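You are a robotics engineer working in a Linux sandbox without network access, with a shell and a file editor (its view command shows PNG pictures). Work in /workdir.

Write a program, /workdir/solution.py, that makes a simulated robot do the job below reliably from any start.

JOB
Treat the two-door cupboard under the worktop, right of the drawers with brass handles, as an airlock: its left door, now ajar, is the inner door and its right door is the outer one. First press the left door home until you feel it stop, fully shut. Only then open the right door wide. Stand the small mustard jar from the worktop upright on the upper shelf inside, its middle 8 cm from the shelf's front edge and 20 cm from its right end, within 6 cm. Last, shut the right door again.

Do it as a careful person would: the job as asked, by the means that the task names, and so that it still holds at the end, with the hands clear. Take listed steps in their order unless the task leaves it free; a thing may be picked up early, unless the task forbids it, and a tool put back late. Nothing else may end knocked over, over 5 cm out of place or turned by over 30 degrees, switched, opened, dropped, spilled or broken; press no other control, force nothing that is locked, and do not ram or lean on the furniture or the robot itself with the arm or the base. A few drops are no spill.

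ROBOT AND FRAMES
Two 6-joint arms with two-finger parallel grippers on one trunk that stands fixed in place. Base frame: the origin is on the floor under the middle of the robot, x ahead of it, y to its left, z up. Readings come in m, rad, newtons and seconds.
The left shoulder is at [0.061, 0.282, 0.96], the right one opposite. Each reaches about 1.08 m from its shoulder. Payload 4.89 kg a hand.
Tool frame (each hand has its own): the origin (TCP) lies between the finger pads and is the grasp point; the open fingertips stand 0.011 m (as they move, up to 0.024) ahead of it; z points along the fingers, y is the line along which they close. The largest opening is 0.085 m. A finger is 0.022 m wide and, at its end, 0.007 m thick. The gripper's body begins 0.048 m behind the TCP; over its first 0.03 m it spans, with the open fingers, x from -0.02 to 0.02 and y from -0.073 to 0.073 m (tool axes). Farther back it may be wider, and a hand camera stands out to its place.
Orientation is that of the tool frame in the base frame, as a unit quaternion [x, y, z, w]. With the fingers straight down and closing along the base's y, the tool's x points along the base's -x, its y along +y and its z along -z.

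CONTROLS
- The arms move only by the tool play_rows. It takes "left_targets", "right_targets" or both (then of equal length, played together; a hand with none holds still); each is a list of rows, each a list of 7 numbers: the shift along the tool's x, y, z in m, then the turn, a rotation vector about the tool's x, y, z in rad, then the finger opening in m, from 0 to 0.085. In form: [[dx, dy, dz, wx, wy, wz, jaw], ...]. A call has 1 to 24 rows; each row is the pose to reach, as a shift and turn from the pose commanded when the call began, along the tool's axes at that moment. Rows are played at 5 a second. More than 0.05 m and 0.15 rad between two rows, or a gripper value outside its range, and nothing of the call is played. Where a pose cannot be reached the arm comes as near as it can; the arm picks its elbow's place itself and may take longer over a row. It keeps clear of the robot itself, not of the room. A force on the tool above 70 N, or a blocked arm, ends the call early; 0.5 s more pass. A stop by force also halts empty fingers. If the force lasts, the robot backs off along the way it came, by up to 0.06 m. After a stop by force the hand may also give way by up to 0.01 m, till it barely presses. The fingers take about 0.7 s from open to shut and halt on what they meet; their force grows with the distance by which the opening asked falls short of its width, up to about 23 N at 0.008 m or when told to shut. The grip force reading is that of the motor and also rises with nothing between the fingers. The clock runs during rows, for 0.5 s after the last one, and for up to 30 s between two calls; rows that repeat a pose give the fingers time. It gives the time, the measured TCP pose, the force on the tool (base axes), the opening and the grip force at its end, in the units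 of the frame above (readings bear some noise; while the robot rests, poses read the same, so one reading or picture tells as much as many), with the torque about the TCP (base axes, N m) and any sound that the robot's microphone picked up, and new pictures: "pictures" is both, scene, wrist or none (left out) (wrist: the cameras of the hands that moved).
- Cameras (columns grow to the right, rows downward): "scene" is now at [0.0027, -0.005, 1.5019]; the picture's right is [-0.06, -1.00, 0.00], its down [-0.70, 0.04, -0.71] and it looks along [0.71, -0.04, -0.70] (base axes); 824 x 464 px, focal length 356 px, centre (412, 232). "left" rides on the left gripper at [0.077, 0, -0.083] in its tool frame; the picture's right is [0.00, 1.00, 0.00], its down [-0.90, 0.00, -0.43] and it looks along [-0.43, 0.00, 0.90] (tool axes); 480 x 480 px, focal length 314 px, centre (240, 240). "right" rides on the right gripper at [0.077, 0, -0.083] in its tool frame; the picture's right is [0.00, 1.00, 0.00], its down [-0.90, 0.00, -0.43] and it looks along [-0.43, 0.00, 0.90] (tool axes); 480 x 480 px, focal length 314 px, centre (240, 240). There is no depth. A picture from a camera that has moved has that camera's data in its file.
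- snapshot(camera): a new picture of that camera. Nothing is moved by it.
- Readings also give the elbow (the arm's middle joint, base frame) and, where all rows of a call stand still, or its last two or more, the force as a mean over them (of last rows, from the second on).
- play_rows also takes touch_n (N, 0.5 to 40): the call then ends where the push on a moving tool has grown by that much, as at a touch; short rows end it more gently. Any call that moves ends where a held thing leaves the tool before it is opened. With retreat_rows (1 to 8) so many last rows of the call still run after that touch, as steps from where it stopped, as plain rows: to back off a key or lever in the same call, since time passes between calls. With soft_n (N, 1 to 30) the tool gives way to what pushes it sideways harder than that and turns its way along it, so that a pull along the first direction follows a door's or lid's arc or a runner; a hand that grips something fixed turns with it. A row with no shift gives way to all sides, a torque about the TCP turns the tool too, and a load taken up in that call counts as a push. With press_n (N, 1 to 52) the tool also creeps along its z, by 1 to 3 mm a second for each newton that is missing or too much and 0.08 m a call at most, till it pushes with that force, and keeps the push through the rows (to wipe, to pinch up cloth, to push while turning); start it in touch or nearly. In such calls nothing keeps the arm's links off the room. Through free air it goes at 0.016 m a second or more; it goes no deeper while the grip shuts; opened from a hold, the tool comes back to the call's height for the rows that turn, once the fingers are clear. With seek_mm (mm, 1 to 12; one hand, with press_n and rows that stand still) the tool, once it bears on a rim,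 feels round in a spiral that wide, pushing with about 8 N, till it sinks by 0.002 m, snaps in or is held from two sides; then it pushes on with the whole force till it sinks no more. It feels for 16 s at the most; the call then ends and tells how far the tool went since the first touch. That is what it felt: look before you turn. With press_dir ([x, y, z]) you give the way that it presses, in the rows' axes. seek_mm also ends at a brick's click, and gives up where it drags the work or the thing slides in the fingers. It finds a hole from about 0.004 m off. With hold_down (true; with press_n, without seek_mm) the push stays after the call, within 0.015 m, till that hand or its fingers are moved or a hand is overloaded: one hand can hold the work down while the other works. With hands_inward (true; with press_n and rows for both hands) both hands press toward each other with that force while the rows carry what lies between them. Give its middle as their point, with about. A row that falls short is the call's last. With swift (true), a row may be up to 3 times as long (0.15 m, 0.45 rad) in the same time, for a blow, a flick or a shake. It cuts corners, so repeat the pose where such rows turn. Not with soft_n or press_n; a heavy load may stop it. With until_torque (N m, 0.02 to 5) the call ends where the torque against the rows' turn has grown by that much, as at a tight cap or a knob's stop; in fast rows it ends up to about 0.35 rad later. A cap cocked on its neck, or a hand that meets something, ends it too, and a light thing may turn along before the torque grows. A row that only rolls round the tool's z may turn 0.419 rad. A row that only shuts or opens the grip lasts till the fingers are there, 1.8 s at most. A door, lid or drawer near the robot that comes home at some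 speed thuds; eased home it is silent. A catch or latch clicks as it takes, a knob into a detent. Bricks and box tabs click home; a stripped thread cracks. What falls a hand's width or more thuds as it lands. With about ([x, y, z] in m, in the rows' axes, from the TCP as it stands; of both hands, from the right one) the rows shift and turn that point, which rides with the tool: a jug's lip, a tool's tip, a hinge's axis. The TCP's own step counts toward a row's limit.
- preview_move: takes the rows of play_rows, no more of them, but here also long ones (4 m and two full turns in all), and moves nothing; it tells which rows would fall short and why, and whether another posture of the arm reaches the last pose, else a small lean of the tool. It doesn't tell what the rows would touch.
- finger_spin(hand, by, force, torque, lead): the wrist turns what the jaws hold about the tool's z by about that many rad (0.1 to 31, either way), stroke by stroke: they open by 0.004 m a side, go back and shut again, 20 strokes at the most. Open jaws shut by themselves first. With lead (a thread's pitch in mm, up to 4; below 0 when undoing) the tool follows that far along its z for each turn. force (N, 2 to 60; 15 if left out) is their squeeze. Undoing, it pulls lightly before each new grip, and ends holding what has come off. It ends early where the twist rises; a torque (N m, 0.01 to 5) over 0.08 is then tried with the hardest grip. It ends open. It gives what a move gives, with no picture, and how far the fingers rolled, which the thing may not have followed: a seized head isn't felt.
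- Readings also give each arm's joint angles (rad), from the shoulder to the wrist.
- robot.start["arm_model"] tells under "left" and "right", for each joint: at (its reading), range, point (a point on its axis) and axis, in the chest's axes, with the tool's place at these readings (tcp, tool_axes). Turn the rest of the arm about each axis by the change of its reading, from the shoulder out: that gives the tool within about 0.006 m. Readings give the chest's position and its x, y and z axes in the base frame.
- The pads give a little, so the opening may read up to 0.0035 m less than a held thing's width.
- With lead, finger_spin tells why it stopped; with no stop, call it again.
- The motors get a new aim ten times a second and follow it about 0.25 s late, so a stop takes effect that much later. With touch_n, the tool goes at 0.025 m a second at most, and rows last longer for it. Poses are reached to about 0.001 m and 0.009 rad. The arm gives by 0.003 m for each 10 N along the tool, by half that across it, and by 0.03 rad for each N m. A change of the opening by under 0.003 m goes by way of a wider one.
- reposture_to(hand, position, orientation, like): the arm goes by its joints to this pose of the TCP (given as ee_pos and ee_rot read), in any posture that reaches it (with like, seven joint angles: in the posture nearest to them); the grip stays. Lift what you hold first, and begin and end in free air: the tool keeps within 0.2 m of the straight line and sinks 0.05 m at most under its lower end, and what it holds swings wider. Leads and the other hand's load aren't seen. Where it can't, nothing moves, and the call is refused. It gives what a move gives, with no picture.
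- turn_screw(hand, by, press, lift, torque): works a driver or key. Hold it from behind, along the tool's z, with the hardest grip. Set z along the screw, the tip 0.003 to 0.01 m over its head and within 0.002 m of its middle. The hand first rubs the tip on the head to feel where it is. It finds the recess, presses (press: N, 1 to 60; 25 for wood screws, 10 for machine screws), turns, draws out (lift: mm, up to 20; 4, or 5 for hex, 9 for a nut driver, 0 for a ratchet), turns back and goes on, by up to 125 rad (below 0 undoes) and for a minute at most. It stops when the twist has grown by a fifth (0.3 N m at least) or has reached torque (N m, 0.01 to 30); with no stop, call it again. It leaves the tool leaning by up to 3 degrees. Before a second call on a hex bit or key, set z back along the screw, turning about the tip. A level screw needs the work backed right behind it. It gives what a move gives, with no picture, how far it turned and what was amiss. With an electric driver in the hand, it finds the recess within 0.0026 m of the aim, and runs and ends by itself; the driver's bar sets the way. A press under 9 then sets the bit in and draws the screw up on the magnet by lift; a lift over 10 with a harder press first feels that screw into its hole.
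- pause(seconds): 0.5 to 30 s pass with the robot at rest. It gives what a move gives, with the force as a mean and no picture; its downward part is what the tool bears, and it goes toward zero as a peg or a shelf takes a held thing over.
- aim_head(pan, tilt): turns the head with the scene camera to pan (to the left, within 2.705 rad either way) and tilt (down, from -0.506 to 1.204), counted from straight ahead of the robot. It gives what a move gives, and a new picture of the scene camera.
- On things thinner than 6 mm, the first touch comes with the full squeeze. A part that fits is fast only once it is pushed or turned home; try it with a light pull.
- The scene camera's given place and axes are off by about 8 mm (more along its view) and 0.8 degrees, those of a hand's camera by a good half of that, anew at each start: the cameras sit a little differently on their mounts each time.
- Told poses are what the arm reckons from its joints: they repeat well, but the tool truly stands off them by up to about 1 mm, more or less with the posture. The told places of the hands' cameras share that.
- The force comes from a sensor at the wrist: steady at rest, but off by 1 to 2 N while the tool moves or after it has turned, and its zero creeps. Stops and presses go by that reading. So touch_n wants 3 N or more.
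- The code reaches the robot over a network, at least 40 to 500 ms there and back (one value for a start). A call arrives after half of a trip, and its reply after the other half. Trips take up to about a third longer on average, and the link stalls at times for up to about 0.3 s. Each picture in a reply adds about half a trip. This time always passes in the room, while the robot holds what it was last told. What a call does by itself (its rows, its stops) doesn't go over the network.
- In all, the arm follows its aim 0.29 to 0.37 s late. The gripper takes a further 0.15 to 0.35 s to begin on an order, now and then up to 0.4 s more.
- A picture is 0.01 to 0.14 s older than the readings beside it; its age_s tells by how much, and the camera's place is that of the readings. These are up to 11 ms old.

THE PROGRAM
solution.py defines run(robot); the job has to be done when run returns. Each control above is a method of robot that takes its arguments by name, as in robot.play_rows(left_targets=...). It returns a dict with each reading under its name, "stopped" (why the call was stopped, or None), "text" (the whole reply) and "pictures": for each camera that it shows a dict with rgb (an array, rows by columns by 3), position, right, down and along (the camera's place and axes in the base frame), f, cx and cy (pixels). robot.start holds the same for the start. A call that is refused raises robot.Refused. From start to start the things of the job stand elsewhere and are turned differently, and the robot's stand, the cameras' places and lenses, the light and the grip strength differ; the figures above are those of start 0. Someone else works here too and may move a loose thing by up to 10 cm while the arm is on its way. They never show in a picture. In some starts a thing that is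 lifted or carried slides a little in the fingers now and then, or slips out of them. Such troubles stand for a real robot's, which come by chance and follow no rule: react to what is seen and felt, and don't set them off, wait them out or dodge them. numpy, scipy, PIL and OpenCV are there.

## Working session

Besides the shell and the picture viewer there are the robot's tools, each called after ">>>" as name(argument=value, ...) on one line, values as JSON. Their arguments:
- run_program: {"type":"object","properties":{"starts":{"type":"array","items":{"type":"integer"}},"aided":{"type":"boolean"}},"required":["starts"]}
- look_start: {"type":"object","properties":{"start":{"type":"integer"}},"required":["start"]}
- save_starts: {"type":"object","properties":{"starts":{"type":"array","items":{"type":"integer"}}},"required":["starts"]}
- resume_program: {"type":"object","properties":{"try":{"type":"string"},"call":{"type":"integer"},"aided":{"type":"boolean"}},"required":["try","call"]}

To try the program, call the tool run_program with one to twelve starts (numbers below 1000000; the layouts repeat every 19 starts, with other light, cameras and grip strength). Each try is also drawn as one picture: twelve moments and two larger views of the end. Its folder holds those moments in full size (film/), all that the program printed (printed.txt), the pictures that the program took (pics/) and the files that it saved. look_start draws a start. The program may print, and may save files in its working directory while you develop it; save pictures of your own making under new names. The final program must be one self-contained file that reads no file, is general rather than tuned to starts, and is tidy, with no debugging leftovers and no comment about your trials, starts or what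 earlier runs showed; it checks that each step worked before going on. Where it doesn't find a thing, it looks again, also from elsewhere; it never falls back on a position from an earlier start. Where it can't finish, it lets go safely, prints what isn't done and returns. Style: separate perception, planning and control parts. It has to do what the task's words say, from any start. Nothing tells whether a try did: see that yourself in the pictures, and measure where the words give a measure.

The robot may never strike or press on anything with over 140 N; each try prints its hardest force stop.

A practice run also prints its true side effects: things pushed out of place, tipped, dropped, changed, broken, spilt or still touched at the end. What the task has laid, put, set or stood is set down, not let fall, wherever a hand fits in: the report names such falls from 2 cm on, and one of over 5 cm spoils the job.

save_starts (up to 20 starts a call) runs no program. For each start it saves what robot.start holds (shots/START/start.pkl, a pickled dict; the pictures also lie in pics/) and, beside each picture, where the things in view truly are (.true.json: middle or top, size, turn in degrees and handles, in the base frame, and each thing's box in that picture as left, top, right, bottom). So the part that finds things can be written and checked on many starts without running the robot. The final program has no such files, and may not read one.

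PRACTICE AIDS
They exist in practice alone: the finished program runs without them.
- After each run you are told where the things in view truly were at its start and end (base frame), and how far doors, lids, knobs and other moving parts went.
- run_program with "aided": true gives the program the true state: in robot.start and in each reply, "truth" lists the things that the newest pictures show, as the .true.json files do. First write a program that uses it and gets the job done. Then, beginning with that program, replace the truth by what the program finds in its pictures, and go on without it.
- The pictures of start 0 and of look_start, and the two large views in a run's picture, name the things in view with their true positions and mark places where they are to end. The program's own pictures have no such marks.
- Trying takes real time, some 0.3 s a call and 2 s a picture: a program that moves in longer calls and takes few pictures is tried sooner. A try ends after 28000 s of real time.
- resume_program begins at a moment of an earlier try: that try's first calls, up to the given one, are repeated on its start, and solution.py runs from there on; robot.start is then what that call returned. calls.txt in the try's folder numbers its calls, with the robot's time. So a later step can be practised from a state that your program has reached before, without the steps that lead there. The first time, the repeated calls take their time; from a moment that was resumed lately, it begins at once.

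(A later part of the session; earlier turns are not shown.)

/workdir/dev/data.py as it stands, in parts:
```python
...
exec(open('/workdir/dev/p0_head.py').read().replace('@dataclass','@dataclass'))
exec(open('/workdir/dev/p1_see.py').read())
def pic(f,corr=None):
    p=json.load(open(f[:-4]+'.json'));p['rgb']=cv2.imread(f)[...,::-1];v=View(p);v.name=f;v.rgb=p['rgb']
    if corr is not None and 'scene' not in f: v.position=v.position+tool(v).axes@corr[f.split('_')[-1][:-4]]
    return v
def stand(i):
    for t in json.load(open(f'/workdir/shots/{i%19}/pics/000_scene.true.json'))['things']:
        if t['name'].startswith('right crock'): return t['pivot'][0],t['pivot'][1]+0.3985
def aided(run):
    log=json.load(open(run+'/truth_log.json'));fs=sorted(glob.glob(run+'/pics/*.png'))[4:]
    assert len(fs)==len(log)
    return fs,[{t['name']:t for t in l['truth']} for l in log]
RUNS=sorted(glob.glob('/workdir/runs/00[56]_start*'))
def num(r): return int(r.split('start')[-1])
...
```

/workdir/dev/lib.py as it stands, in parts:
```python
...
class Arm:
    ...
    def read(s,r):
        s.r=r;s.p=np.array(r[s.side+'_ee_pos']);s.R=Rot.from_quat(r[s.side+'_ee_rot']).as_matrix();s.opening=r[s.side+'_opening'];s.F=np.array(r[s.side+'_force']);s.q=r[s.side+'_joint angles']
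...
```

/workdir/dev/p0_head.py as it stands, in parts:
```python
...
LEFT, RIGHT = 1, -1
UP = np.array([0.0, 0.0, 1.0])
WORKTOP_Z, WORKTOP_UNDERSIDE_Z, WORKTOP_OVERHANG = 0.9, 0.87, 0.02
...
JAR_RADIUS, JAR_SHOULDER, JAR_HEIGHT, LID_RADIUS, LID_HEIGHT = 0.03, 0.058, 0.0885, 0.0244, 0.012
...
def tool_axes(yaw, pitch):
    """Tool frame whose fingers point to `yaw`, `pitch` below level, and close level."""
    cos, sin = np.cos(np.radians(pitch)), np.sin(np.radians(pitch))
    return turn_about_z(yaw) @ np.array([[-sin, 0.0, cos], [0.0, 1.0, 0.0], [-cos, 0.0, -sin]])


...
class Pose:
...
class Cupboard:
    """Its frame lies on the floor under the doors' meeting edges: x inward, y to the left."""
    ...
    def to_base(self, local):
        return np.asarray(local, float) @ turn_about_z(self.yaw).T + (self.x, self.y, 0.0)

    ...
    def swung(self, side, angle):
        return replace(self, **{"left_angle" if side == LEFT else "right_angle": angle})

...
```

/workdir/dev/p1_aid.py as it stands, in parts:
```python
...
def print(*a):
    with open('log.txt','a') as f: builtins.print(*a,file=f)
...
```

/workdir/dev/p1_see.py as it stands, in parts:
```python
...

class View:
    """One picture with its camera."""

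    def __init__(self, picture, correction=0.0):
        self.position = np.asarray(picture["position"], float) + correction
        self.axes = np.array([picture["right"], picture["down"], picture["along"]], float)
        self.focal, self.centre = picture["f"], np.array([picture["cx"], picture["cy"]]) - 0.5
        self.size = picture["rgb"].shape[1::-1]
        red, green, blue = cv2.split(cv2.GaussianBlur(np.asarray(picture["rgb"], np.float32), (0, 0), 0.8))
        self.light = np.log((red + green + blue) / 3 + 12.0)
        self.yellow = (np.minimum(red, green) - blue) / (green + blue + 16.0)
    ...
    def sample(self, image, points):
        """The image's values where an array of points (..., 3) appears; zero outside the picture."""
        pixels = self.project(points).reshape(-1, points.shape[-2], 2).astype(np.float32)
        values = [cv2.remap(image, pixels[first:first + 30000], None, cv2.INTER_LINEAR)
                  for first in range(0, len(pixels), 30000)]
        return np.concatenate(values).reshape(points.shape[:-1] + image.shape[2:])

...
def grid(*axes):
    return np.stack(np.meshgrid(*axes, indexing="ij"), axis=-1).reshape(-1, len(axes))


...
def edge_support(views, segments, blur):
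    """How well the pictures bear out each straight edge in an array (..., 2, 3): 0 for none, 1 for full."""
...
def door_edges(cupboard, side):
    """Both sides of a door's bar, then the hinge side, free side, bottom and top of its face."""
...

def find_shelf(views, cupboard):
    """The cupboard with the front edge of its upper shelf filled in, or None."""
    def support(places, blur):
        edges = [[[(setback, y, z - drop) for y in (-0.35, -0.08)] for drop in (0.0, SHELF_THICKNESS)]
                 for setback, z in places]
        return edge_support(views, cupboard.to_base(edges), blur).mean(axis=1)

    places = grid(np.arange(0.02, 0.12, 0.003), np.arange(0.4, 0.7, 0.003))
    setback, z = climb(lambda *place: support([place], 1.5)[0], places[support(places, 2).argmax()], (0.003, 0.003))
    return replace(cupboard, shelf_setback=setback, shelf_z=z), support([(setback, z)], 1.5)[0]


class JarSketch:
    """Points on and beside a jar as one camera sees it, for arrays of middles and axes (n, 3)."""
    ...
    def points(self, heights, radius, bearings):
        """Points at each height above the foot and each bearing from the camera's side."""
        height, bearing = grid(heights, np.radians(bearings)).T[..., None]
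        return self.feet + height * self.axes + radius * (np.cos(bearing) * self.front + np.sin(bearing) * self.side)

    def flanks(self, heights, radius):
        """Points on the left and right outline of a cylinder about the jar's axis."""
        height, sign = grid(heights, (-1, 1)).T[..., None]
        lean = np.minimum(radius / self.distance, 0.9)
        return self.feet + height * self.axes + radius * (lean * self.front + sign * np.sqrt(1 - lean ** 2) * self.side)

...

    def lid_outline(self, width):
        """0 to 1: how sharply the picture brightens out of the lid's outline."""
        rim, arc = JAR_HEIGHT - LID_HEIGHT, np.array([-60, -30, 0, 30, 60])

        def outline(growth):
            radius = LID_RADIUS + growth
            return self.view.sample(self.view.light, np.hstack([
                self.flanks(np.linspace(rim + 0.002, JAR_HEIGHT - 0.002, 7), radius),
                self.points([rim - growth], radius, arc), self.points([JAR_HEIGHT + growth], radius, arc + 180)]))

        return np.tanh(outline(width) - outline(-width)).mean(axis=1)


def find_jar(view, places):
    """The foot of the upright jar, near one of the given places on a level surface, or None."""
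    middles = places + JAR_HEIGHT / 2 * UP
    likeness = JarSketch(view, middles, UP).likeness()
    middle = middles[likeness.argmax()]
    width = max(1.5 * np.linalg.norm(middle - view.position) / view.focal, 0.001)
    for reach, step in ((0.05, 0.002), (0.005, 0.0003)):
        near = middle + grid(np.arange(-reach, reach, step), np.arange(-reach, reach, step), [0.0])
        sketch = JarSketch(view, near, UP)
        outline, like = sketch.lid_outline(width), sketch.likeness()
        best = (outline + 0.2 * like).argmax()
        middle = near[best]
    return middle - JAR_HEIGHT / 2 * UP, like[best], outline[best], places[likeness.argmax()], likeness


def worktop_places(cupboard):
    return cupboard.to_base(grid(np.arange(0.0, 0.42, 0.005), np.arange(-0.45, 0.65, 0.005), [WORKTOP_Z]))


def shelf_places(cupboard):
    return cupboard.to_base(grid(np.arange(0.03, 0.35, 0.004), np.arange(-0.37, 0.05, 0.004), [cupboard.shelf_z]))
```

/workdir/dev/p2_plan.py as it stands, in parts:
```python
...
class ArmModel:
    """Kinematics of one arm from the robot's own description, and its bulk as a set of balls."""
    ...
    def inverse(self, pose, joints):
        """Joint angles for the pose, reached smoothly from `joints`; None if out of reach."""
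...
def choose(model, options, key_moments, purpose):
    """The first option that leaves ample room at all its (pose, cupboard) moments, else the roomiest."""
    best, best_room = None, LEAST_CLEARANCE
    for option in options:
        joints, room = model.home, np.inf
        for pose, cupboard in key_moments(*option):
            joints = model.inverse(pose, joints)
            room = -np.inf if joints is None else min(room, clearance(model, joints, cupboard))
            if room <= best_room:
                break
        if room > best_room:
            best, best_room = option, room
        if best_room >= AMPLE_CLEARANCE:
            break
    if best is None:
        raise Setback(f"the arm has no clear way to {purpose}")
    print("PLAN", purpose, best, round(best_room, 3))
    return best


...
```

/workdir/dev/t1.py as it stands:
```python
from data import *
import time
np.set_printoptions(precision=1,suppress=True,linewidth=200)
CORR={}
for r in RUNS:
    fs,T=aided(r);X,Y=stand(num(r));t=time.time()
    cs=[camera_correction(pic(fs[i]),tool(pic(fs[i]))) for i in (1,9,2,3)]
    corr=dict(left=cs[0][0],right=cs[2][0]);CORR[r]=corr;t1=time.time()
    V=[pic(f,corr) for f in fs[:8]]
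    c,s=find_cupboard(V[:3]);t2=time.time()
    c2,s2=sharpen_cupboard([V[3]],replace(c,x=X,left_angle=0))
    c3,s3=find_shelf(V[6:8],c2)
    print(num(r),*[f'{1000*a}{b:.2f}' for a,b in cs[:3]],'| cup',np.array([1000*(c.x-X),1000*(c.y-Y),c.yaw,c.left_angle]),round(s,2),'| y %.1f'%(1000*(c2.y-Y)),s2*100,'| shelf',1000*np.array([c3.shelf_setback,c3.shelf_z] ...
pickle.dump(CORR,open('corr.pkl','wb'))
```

View /workdir/start0/pics/000_scene.png

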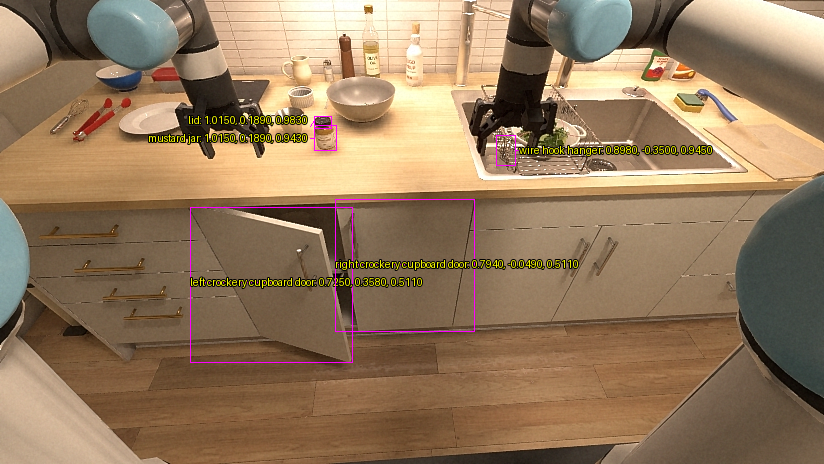

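```bash
cd /workdir && ls runs/006_start0 runs/006_start0/pics && cat runs/006_start0/log.txt | cut -c1-220 && cat runs/006_start0/calls.txt | head -5
```

```text
runs/006_start0:
calls.txt
film
film.png
log.txt
pics
printed.txt
solution.py
truth_log.json

runs/006_start0/pics:
000_left.json
000_left.png
000_right.json
000_right.png
000_scene.json
000_scene.png
003_scene.json
003_scene.png
004_scene.json
004_scene.png
005_left.json
005_left.png
006_right.json
006_right.png
014_right.json
014_right.png
016_right.json
016_right.png
034_scene.json
034_scene.png
036_left.json
036_left.png
039_left.json
039_left.png
043_scene.json
043_scene.png
044_left.json
044_left.png
046_left.json
046_left.png
047_scene.json
047_scene.png
049_left.json
049_left.png
050_scene.json
050_scene.png
052_left.json
052_left.png
055_left.json
055_left.png
057_left.json
057_left.png
058_scene.json
058_scene.png
060_left.json
060_left.png
061_scene.json
061_scene.png
063_left.json
063_left.png
064_scene.json
064_scene.png
068_left.json
068_left.png
070_left.json
070_left.png
074_left.json
074_left.png
078_scene.json
078_scene.png
092_scene.json
092_scene.png
093_left.json
093_left.png
094_right.json
094_right.png
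   l 2.1 [0.4396 0.4796 1.1199] err [-0. -0. -0.] F [0.7, 1.0, -0.8] o 0.0851  
   r 4.2 [ 0.4403 -0.2695  1.1202] err [0. 1. 0.] F [1.1, -1.6, -0.3] o 0.0851  
PLAN push the door (0.75, 42, 0) 0.037
   l 9.3 [0.6367 0.3361 0.7489] err [-2.  1. -1.] F [0.9, 1.1, -0.8] o 0.0  
   l 15.5 [0.7596 0.2988 0.7509] err [-30.   1.   1.] F [-2.4, -0.2, -0.1] o 0.0 click stopped in row 9 (left hand): the force on the tool changed by as much as was asked; the commanded pose now lies on the row's line, a
touch True
plane -0.0001754178603748692
   l 18.0 [0.6798 0.2974 1.0195] err [-0. -1. -0.] F [-0.1, -0.9, -0.3] o 0.0  
   l 20.3 [0.4402 0.4804 1.1192] err [ 0.  0. -1.] F [-0.1, -0.2, -0.2] o 0.0851  
PLAN pull the handle (0.748, 42, 0) 0.018
   r 23.6 [0.585  0.1284 0.8987] err [ 0. -1. -1.] F [1.1, -2.2, 0.3] o 0.0851  
   r 25.2 [0.6734 0.1024 0.8161] err [ 1. -1.  1.] F [1.3, -2.0, -0.4] o 0.0851  
   r 27.0 [0.717  0.1031 0.774 ] err [-0.  0. -1.] F [1.4, -1.6, -0.9] o 0.0551  
   r 29.3 [0.7479 0.1022 0.7483] err [ 1. -1.  0.] F [0.4, -1.0, 0.3] o 0.0551  
touch False
   r 31.8 [0.7474 0.1033 0.7483] err [-1.  1.  0.] F [0.2, 3.4, -0.7] o 0.0115  
   r 36.9 [ 0.5285 -0.0049  0.7482] err [-1. -1.  0.] F [-1.1, 1.6, 1.2] o 0.0115  
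   r 37.8 [ 0.5214 -0.0126  0.7481] err [0. 0. 0.] F [-1.8, 1.8, 0.1] o 0.0115  
   r 39.3 [ 0.5217 -0.0136  0.7482] err [ 0. -1.  0.] F [0.4, 0.1, -0.3] o 0.0503  
   r 41.4 [ 0.4892 -0.0427  0.9598] err [ 1.  1. -0.] F [0.1, -0.1, -0.5] o 0.0503  
   r 45.6 [ 0.6043 -0.0347  0.8968] err [-0.  0. -0.] F [-1.3, 1.9, -0.9] o 0.0851  
   r 48.3 [ 0.6046 -0.035   0.8476] err [ 0. -0.  1.] F [-0.1, -0.2, -0.3] o 0.0851  
touch False
   r 50.2 [ 0.6047 -0.035   0.8474] err [ 0.  0. -0.] F [0.2, -0.1, -0.5] o 0.0296  
   r 54.8 [ 0.5072 -0.2803  0.8468] err [ 1. -1. -0.] F [-1.0, -0.1, 1.0] o 0.0296  
   r 57.1 [ 0.507  -0.2802  0.8469] err [-0.  0.  0.] F [0.1, -0.1, 0.4] o 0.0181  
   r 58.8 [ 0.5071 -0.28    0.8468] err [ 0.  0. -0.] F [0.3, 0.1, 0.5] o 0.0851  
PLAN reach the shelf (0.0, 10) 0.044
   l 63.8 [ 0.672  -0.0295  0.8174] err [-3.  0. -3.] F [-0.4, -1.0, 1.1] o 0.0851  
   l 65.8 [ 0.6748 -0.0293  0.6183] err [-0.  1.  0.] F [-0.1, -0.9, 0.3] o 0.0851  
   l 68.8 [ 0.6748 -0.0312  1.0203] err [-0. -1.  0.] F [-0.1, -1.2, -0.2] o 0.0851  
   l 72.5 [0.4406 0.48   1.1211] err [1. 0. 1.] F [0.1, -0.2, 0.1] o 0.0851  
JAR ([1.015, 0.189, 0.943], 0, [0.9, 0.986]) rel [ 574. -291. -178.]
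   l 76.2 [0.9142 0.1888 1.0665] err [-1. -0. -4.] F [-1.0, -1.1, 0.4] o 0.0851  
JAR ([1.015, 0.189, 0.943], 0, [0.9, 0.986]) rel [ 101.    0. -124.]
PLAN grasp the jar (0,) 0.063
   l 78.0 [0.9442 0.1885 1.0064] err [ 1. -1.  1.] F [-0.3, -1.0, 0.1] o 0.0851  
JAR ([1.015, 0.189, 0.943], 0, [0.9, 0.986]) rel [ 71.   1. -63.]
   l 82.5 [1.0114 0.1898 0.9478] err [-1.  1. -0.] F [-0.7, 0.0, 0.0] o 0.0851  
touch False
JAR ([1.015, 0.189, 0.943], 0, [0.9, 0.986]) rel [ 4. -1. -5.]
   l 84.8 [1.0113 0.1895 0.948 ] err [-0. -0.  0.] F [-0.2, -0.3, 0.0] o 0.0596  
   l 86.2 [1.0126 0.1899 0.9874] err [ 1.  1. -1.] F [-0.5, 0.0, -3.8] o 0.0596  
JAR ([1.017, 0.19, 0.982], 0, [0.939, 1.026]) rel [ 4.  0. -5.]
   l 89.1 [0.8148 0.1885 0.9881] err [-0. -1.  0.] F [0.6, -0.1, -3.5] o 0.0596  
JAR ([0.819, 0.189, 0.983], 0, [0.94, 1.026]) rel [ 4.  1. -5.]
   l 92.2 [ 0.676  -0.031   0.9875] err [ 1. -1. -1.] F [0.0, -0.4, -3.0] o 0.0596  
JAR ([0.68, -0.03, 0.982], 0, [0.939, 1.025]) rel [ 4.  1. -6.]
   l 97.5 [ 0.8497 -0.0298  0.6181] err [0. 0. 0.] F [-0.3, -0.3, -3.0] o 0.0592  
   l 98.5 [ 0.8987 -0.0302  0.618 ] err [-0. -0. -0.] F [-0.8, -0.6, -3.5] o 0.0592  
JAR ([0.902, -0.029, 0.609], 1, [0.566, 0.652]) rel [ 3.  1. -9.]
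   l 101.5 [ 0.8995 -0.0308  0.5718] err [ 0. -1. 24.] F [-0.2, -0.1, -2.1] o 0.0592  stopped in row 4 (left hand): the force on the tool changed by as much as was asked; the commanded pose now lies on the row's line, as
touch True
JAR ([0.902, -0.03, 0.563], 1, [0.52, 0.607]) rel [ 3.  1. -9.]
   l 102.9 [ 0.8995 -0.0308  0.5718] err [0. 0. 0.] F [0.5, 0.1, 0.3] o 0.0847  
   l 104.7 [ 0.8309 -0.0421  0.6299] err [-1.  0.  0.] F [0.7, 0.1, 0.1] o 0.0847  
JAR ([0.902, -0.03, 0.563], 0, [0.52, 0.606]) rel [ 71.  12. -67.]
   l 109.9 [0.5631 0.2062 1.0661] err [-2. -2. -1.] F [0.4, 0.1, -0.1] o 0.0847  
   l 112.2 [0.4409 0.4797 1.1217] err [ 1. -0.  2.] F [0.2, 0.9, 0.3] o 0.0847  
JAR ([0.902, -0.03, 0.563], 0, [0.52, 0.606]) rel [ 461. -510. -559.]
   r 114.0 [ 0.5074 -0.2795  0.8465] err [ 0.  1. -0.] F [-0.2, 0.1, -0.2] o 0.0296  
   r 119.1 [ 0.6273 -0.0176  0.8472] err [-0. -0.  0.] F [1.2, -0.1, -1.4] o 0.0296  
   r 121.4 [ 0.6275 -0.0178  0.847 ] err [ 0. -0. -0.] F [-0.3, -0.5, -0.3] o 0.0181  
   r 122.8 [ 0.6275 -0.0178  0.847 ] err [0. 0. 0.] F [-0.3, -0.4, 0.0] o 0.05  
   r 124.5 [ 0.6274 -0.0173  1.0197] err [-0.  1. -0.] F [-0.3, -0.6, -0.5] o 0.05  
PLAN push the door (0.75, 42, 0) 0.037
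   r 129.6 [ 0.585  -0.0849  0.7892] err [-0.  0.  1.] F [1.0, -2.6, 1.7] o 0.0  
   r 130.4 [ 0.5852 -0.0848  0.7492] err [-0.  0. -1.] F [1.0, -2.2, 2.0] o 0.0  
   r 139.5 [0.7602 0.0009 0.7517] err [-30.  -0.   2.] F [-0.7, -1.0, -1.8] o 0.0 click stopped in row 11 (right hand): the force on the tool changed by as much as was asked; the commanded pose now lies on the row's line
touch True
plane 0.00041040792516319063
   r 142.3 [0.6792 0.0019 1.0195] err [-1.  1. -0.] F [-0.1, -0.1, -1.3] o 0.0  
   r 145.0 [ 0.44   -0.2691  1.1194] err [ 0.  1. -1.] F [-0.7, 0.8, -0.2] o 0.0851  
1 2.1 s play_rows
2 4.2 s play_rows
3 5.4 s aim_head
4 5.5 s snapshot
5 5.6 s snapshot
```

```bash
cd /workdir/dev && nproc && time python t1.py; ls ../runs/006_start0/pics/*.png | tail -n +5 | cat -n | awk '{printf "%d:%s ", $1-1, $2}' | sed 's#../runs/006_start0/pics/##g'
```

```text
2
15 [-0.   3.2 -0.1]0.76 [ 0.1  3.2 -0.3]0.76 [ 1.1 -0.3  2. ]0.61 | cup [-3.1  4.8 -0.2 20.1] 0.45 | y 1.8 [55.6 59.5] | shelf [ 32.  518.6] 0.64 t 0.5 3.7
5 [ 1.1  2.3 -6.3]0.73 [ 0.7  2.8 -5.3]0.71 [1.7 3.3 3.7]0.55 | cup [ 1.2  4.2 -0.4 20.1] 0.46 | y 2.2 [52.4 59.8] | shelf [ 35.8 517.6] 0.62 t 0.5 3.6
8 [ 0.8  5.3 -1.6]0.58 [ 0.3  5.7 -0.1]0.47 [-2.2  2.8  5.9]0.57 | cup [-9.3 -1.8 -1.2 19.1] 0.43 | y -0.8 [54.4 60.5] | shelf [ 37.2 517.8] 0.58 t 0.4 3.5
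0 [-2.9 -2.  -1.5]0.62 [-3.3 -1.7 -1. ]0.47 [-3.7 -1.6  1.4]0.61 | cup [-5.1 -0.2 -0.2 19.3] 0.38 | y 0.3 [56.8 61.4] | shelf [ 33.8 518.7] 0.61 t 0.4 3.6
1 [ 3.1 -5.3 -6. ]0.67 [ 3.5 -5.3 -6.5]0.69 [1.7 3.5 3.2]0.55 | cup [-5.2 -3.3 -0.3 19.2] 0.44 | y 1.2 [59.2 64.7] | shelf [ 32.2 517.8] 0.63 t 0.3 3.6
10 [ 6.3 -3.3 -3.7]0.73 [ 6.4 -3.3 -4.2]0.72 [3.9 1.  7.4]0.58 | cup [-4.5  2.9 -0.2 19.4] 0.46 | y -1.1 [56.4 62.7] | shelf [ 31.2 518.2] 0.6 t 0.3 3.2
2 [ 0.7  2.4 -1.2]0.61 [ 1.2  2.3 -2. ]0.62 [-4.7  0.4  2.5]0.44 | cup [-4.2  3.3 -0.  19.6] 0.44 | y 1.8 [57.9 63.3] | shelf [ 31.2 518.3] 0.6 t 0.4 3.6
3 [2.9 0.8 1.6]0.56 [1.8 1.6 3.1]0.60 [-1.2 -3.4  5.3]0.57 | cup [-5.4 -3.7 -0.4 19.2] 0.45 | y -2.2 [51.9 59.3] | shelf [ 33.1 518.1] 0.59 t 0.4 3.7
4 [ 2.7 -0.4 -2.8]0.73 [ 2.7 -0.4 -2.8]0.73 [ 5.4 -0.5 -6.6]0.66 | cup [-5.4 -4.9 -0.3 19.6] 0.47 | y -0.9 [58.3 62. ] | shelf [ 33.1 519. ] 0.62 t 0.4 3.7
5 [ 1.1  2.3 -6.4]0.72 [ 0.6  2.8 -5.2]0.70 [1.7 3.3 3.7]0.55 | cup [ 1.2  4.  -0.5 20.1] 0.46 | y 2.0 [52.8 59.8] | shelf [ 34.7 518.5] 0.61 t 0.4 3.4
6 [2.5 2.6 9.3]0.70 [2.5 2.6 9.5]0.69 [0.8 2.7 1.8]0.62 | cup [-1.8  1.7 -0.2 19.9] 0.43 | y -1.8 [54.5 58.4] | shelf [ 34.8 518.7] 0.69 t 0.4 3.6
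7 [ 1.4 -0.   0.9]0.65 [ 1.5 -0.   0.6]0.58 [-1.9 -1.9 -4. ]0.54 | cup [-9.4  3.2 -0.3 19.3] 0.41 | y 0.2 [57.3 61.2] | shelf [ 30.8 520.1] 0.6 t 0.3 3.9
9 [-5.5 -2.7 15.4]0.69 [-5.5 -2.8 15.4]0.68 [ 3.7 -3.9  3.2]0.50 | cup [-9.8 -1.1 -0.2 19. ] 0.43 | y 2.4 [54.6 60.7] | shelf [ 33.4 519.2] 0.61 t 0.4 3.6
0:004_scene.png 1:005_left.png 2:006_right.png 3:014_right.png 4:016_right.png 5:034_scene.png 6:036_left.png 7:039_left.png 8:043_scene.png 9:044_left.png 10:046_left.png 11:047_scene.png 12:049_left.png 13:050_scene.png 14:052_left.png 15:055_left.png 16:057_left.png 17:058_scene.png 18:060_left.png 19:061_scene.png 20:063_left.png 21:064_scene.png 22:068_left.png 23:070_left.png 24:074_left.png 25:078_scene.png 26:092_scene.png 27:093_left.png 28:094_right.png 
real	1m12.416s
user	1m6.740s
sys	0m4.616s
```

```bash
cd /workdir/dev && cp p1_see.py p1_see_old.py && python - <<'EOF'
s=open('p1_see.py').read()
s=s.replace('''class View:
    """One picture with its camera."""
''','''LEAST_PAD_CONTRAST, LEAST_EDGE_SUPPORT, LEAST_JAR_LIKENESS = 0.3, 0.3, 0.15


class View:
    """One picture with its camera."""
''',1)
a=s.index('    def lid_outline')
s=s[:a]+'''    def lid_outline(self, width):
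        """0 to 1: how sharply the picture brightens beside the lid and under its front rim."""
        rim = JAR_HEIGHT - LID_HEIGHT

        def outline(growth):
            return self.view.sample(self.view.light, np.hstack([
                self.flanks(np.linspace(rim + 0.002, JAR_HEIGHT - 0.002, 7), LID_RADIUS + growth),
                self.points([rim - growth], LID_RADIUS + growth, (-60, -30, 0, 30, 60))]))

        return np.tanh(outline(width) - outline(-width)).mean(axis=1)


def find_jar(view, places, W=0.2):
    """The foot of the upright jar, near one of the given places on a level surface, or None."""
    middles = places + JAR_HEIGHT / 2 * UP
    middle = middles[JarSketch(view, middles, UP).likeness().argmax()]
    width = max(1.5 * np.linalg.norm(middle - view.position) / view.focal, 0.0005)
    for reach, step in ((0.03, 0.0015), (0.003, 0.0003)):
        near = middle + grid(np.arange(-reach, reach, step), np.arange(-reach, reach, step), [0.0])
        sketch = JarSketch(view, near, UP)
        likeness = sketch.likeness()
        outline = sketch.lid_outline(width)
        best = (outline * likeness ** W).argmax()
        middle = near[best]
    return middle - JAR_HEIGHT / 2 * UP, likeness[best], outline[best]


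def worktop_places(cupboard):
    return cupboard.to_base(grid(np.arange(0.0, 0.42, 0.005), np.arange(-0.45, 0.65, 0.005), [WORKTOP_Z]))


def shelf_places(cupboard):
    return cupboard.to_base(grid(np.arange(0.03, 0.35, 0.004), np.arange(-0.37, 0.05, 0.004), [cupboard.shelf_z]))
'''
s=s.replace('''def find_shelf(''','''def find_door_angle(views, cupboard, side):
    """How far that door stands open, or None."""
    angles = np.arange(0.0, 112.0, 0.5)
    support = edge_support(views, np.array([door_edges(cupboard.swung(side, angle), side) for angle in angles]), 3)
    support = np.delete(support, 2, axis=1).mean(axis=1)
    return angles[support.argmax()], support.max()


def find_shelf(''',1)
open('p1_see.py','w').write(s)
EOF
cat > t5.py <<'EOF'
from data import *
np.set_printoptions(precision=0,suppress=True,linewidth=250)
CORR=pickle.load(open('corr.pkl','rb'))
for r in RUNS:
    fs,T=aided(r);X,Y=stand(num(r));c=Cupboard(X,Y,0,0,0,0.037,0.52);out=[]
    J=T[0]['mustard jar']['centre']
    for i in (0,9,10,12,14,-6,-5):
        if i==-6: J=T[-5]['mustard jar']['centre']
        v=pic(fs[i],CORR[r]);P=worktop_places(c) if i>=0 else shelf_places(c)
        f,l1,s=find_jar(v,P)
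        out.append(f'{1000*(f-J)[:2]} {l1:.2f} {s:.2f}'.ljust(22))
    neg=[find_jar(pic(fs[i],CORR[r]),P)[1:3] for i,P in ((-4,worktop_places(c)),(-3,worktop_places(c)),(-2,worktop_places(c)),(-1,worktop_places(c)),(5,shelf_places(c)),(6,shelf_places(c)),(7,shelf_places(c)))]
    print('%2d'%num(r),*out,'neg %.2f %.2f'%max(neg,key=lambda x:x[0]*x[1]))
for r in RUNS:
    fs,T=aided(r);X,Y=stand(num(r));c=Cupboard(X,Y,0,0,0,0.037,0.52);out=[]
    for ids in ((0,1,2),(5,),(8,9),(-3,-2,-1)):
        V=[pic(fs[i],CORR[r]) for i in ids]
        out.append(' '.join('%5.1f %.2f'%find_door_angle(V,c,s) for s in (LEFT,RIGHT))+' |')
    print('%2d'%num(r),*out)
EOF
time python t5.py
```

```text
15 [-6.  4.] 0.62 0.71    [-19.  17.] 0.33 0.37  [-1.  1.] 0.67 0.54    [1. 0.] 0.60 0.56      [3. 0.] 0.47 0.53      [6. 1.] 0.19 0.30      [-8.  2.] 0.40 0.32    neg 0.18 0.62
 5 [34. 12.] 0.51 0.68    [0. 1.] 0.44 0.54      [-1. -1.] 0.55 0.58    [-0. -1.] 0.52 0.66    [ 6. -1.] 0.32 0.41    [54. 28.] 0.35 0.25    [1. 0.] 0.38 0.37      neg 0.08 0.38
 8 [-18. -12.] 0.60 0.74  [-10.   2.] 0.58 0.67  [-2. -0.] 0.64 0.52    [3. 0.] 0.71 0.61      [19.  2.] 0.60 0.41    [ 7. -1.] 0.08 0.31    [14.  0.] 0.59 0.31    neg 0.09 0.38
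 0 [-14.  16.] 0.47 0.71  [ 0. -1.] 0.37 0.47    [-0. -2.] 0.55 0.54    [-1. -1.] 0.59 0.49    [18.  3.] 0.45 0.40    [6. 1.] 0.21 0.42      [-5.  0.] 0.29 0.30    neg 0.11 0.44
 1 [ -2. -16.] 0.53 0.74  [-9.  4.] 0.36 0.49    [ 0. -1.] 0.58 0.59    [ 4. -0.] 0.40 0.52    [ 4. -1.] 0.37 0.46    [6. 0.] 0.10 0.38      [13.  2.] 0.56 0.27    neg 0.10 0.38
10 [-2.  4.] 0.62 0.70    [-17.  15.] 0.54 0.37  [-2.  0.] 0.66 0.60    [-1.  0.] 0.49 0.53    [18.  5.] 0.51 0.46    [6. 1.] 0.04 0.28      [13.  3.] 0.57 0.31    neg 0.12 0.31
 2 [7. 5.] 0.62 0.72      [-18.  12.] 0.63 0.47  [-2.  0.] 0.61 0.56    [ 3. -0.] 0.63 0.60    [ 4. -0.] 0.43 0.46    [6. 0.] 0.07 0.35      [13.  2.] 0.56 0.30    neg 0.10 0.41
 3 [-5. -7.] 0.21 0.42    [-14.   8.] 0.51 0.63  [-1. -0.] 0.57 0.51    [-5.  2.] 0.58 0.43    [18.  3.] 0.47 0.42    [17.  2.] 0.29 0.21    [12.  1.] 0.51 0.27    neg 0.08 0.39
 4 [-8. -7.] 0.33 0.49    [-4. -3.] 0.60 0.67    [-0. -1.] 0.60 0.50    [-5. -3.] 0.57 0.42    [ 4. -0.] 0.41 0.52    [5. 1.] 0.15 0.35      [13.  2.] 0.56 0.25    neg 0.10 0.44
 5 [34. 12.] 0.51 0.68    [1. 0.] 0.49 0.50      [ 0. -1.] 0.57 0.59    [-0. -1.] 0.49 0.65    [ 1. -1.] 0.42 0.56    [6. 0.] 0.12 0.49      [-5.  1.] 0.33 0.32    neg 0.08 0.38
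 6 [-20.   6.] 0.45 0.60  [ 4. -3.] 0.31 0.35    [-0.  1.] 0.55 0.49    [3. 1.] 0.63 0.58      [28.  6.] 0.65 0.35    [ 32. -17.] 0.24 0.14  [16.  3.] 0.52 0.31    neg 0.10 0.37
 7 [-36.   3.] 0.36 0.57  [-15.   7.] 0.63 0.69  [1. 1.] 0.70 0.60      [0. 1.] 0.64 0.72      [18.  5.] 0.58 0.44    [7. 8.] 0.16 0.17      [-1. -2.] 0.42 0.32    neg 0.11 0.56
 9 [-23. -18.] 0.49 0.64  [-9.  4.] 0.53 0.52    [ 1. -0.] 0.63 0.60    [3. 0.] 0.64 0.53      [40. 10.] 0.30 0.26    [ 76. 101.] 0.18 0.37  [13.  2.] 0.49 0.29    neg 0.27 0.35
15  21.0 0.41   7.0 0.31 |   4.0 0.43  96.0 0.13 |   0.0 0.33  71.5 0.12 |   0.5 0.38   0.0 0.39 |
 5  20.0 0.45   0.5 0.34 |   2.0 0.49  95.0 0.18 |   0.0 0.39  95.0 0.16 |   0.5 0.41   0.0 0.44 |
 8  20.0 0.46   2.0 0.34 |   2.5 0.47  97.5 0.21 |   1.0 0.46  97.5 0.21 |   1.0 0.49   0.5 0.44 |
 0  20.0 0.39   0.5 0.26 |   8.5 0.41  93.0 0.16 |   1.5 0.35  93.0 0.18 |   1.0 0.40   0.5 0.41 |
 1  20.0 0.45   6.5 0.28 |   5.5 0.37 100.5 0.15 |   0.0 0.33 100.5 0.14 |   0.5 0.36   0.5 0.36 |
10  20.5 0.46   0.0 0.32 |   3.0 0.45  94.0 0.18 |   0.5 0.36  94.0 0.15 |   0.5 0.40   0.5 0.41 |
 2  20.5 0.44   1.0 0.37 |   2.0 0.52  95.0 0.26 |   0.0 0.41  95.0 0.25 |   1.0 0.43   0.5 0.48 |
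 3  20.0 0.48   0.5 0.31 |   1.5 0.48  98.5 0.20 |   0.5 0.46  98.5 0.20 |   0.5 0.45   0.5 0.42 |
 4  20.5 0.47   0.5 0.33 |   0.0 0.40  98.5 0.15 |   1.0 0.37  98.5 0.17 |   1.0 0.37   1.0 0.42 |
 5  20.0 0.45   0.5 0.34 |   2.0 0.49  95.0 0.19 |   0.0 0.39  95.0 0.17 |   0.5 0.41   0.0 0.44 |
 6  20.5 0.45   0.5 0.29 |   5.0 0.40  96.5 0.13 |   0.5 0.34  96.5 0.15 |   0.5 0.37   0.0 0.41 |
 7  21.0 0.43   3.0 0.31 |   6.0 0.44  94.5 0.18 |   1.5 0.40  94.5 0.20 |   1.5 0.44   1.0 0.43 |
 9  20.5 0.43   2.0 0.31 |   0.0 0.41  98.0 0.20 |   0.5 0.39  98.0 0.21 |   2.0 0.37   1.5 0.39 |
real	0m48.616s
user	0m44.014s
sys	0m2.790s
```

```bash
cd /workdir/dev && cat > t6.py <<'EOF'
from data import *
exec(open('p2_plan.py').read().replace('print("PLAN"','0 and print("PLAN"'))
for i in range(19):
    st=pickle.load(open(f'/workdir/shots/{i}/start.pkl','rb'));m=ArmModel(st,'left');X,Y=stand(i);c=Cupboard(X,Y,0,0,98,0.037,0.52)
    J=[t for t in json.load(open(f'/workdir/shots/{i}/pics/000_scene.true.json'))['things'] if t['name']=='mustard jar']
    if not J:
        J=[t for t in json.load(open(f'/workdir/shots/{i}/pics/000_left.true.json'))['things'] if t['name']=='mustard jar']
    if not J: print(i,'no jar');continue
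    J=np.array([*J[0]['centre'][:2],0.9]);o=[]
    def reach(f):
        for d in np.arange(-0.1,0.5,0.01):
            if m.inverse(f(J+[d,0,0]),m.home) is None: return round(d-0.01,2)
    print(i,X,round(Y,3),J[:2],'grasp',reach(lambda F:Pose(F+[0,0,0.088],tool_axes(0,40))),'look',[reach(lambda F:Pose(F+[-b,0,h],tool_axes(0,p))) for b,h,p in ((0.1,0.17,68),(0.12,0.15,58),(0.13,0.13,50))])
EOF
python t6.py
```

```text
0 0.785 0.15 [1.015 0.189] grasp 0.08 look [np.float64(0.06), np.float64(0.13), np.float64(0.17)]
1 0.685 0.2 [0.794 0.264] grasp 0.31 look [np.float64(0.3), np.float64(0.37), np.float64(0.41)]
2 0.735 0.15 [0.847 0.17 ] grasp 0.24 look [np.float64(0.22), np.float64(0.29), np.float64(0.33)]
3 0.785 0.151 [0.894 0.121] grasp 0.18 look [np.float64(0.16), np.float64(0.23), np.float64(0.27)]
4 0.685 0.201 [0.899 0.159] grasp 0.18 look [np.float64(0.17), np.float64(0.24), np.float64(0.28)]
5 0.685 0.15 [0.869 0.208] grasp 0.23 look [np.float64(0.21), np.float64(0.28), np.float64(0.32)]
6 0.685 0.151 [0.79  0.137] grasp 0.28 look [np.float64(0.27), np.float64(0.34), np.float64(0.38)]
7 0.785 0.151 [0.989 0.262] grasp 0.12 look [np.float64(0.1), np.float64(0.17), np.float64(0.21)]
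8 0.835 0.151 [1.062 0.275] grasp 0.05 look [np.float64(0.03), np.float64(0.1), np.float64(0.14)]
9 0.735 0.15 [0.88  0.251] grasp 0.22 look [np.float64(0.21), np.float64(0.28), np.float64(0.32)]
10 0.685 0.201 [0.778 0.255] grasp 0.33 look [np.float64(0.31), np.float64(0.38), np.float64(0.42)]
11 0.685 0.201 [0.903 0.107] grasp 0.16 look [np.float64(0.14), np.float64(0.21), np.float64(0.26)]
12 0.735 0.15 [0.841 0.122] grasp 0.23 look [np.float64(0.21), np.float64(0.28), np.float64(0.33)]
13 0.785 0.15 [0.922 0.247] grasp 0.18 look [np.float64(0.17), np.float64(0.24), np.float64(0.28)]
14 0.685 0.201 [0.822 0.253] grasp 0.28 look [np.float64(0.27), np.float64(0.34), np.float64(0.38)]
15 0.635 0.25 [0.793 0.303] grasp 0.32 look [np.float64(0.3), np.float64(0.37), np.float64(0.42)]
16 0.685 0.201 [0.889 0.27 ] grasp 0.22 look [np.float64(0.2), np.float64(0.27), np.float64(0.32)]
17 0.785 0.2 [0.896 0.17 ] grasp 0.19 look [np.float64(0.17), np.float64(0.24), np.float64(0.29)]
18 0.785 0.1 [0.893 0.099] grasp 0.17 look [np.float64(0.15), np.float64(0.22), np.float64(0.26)]
```

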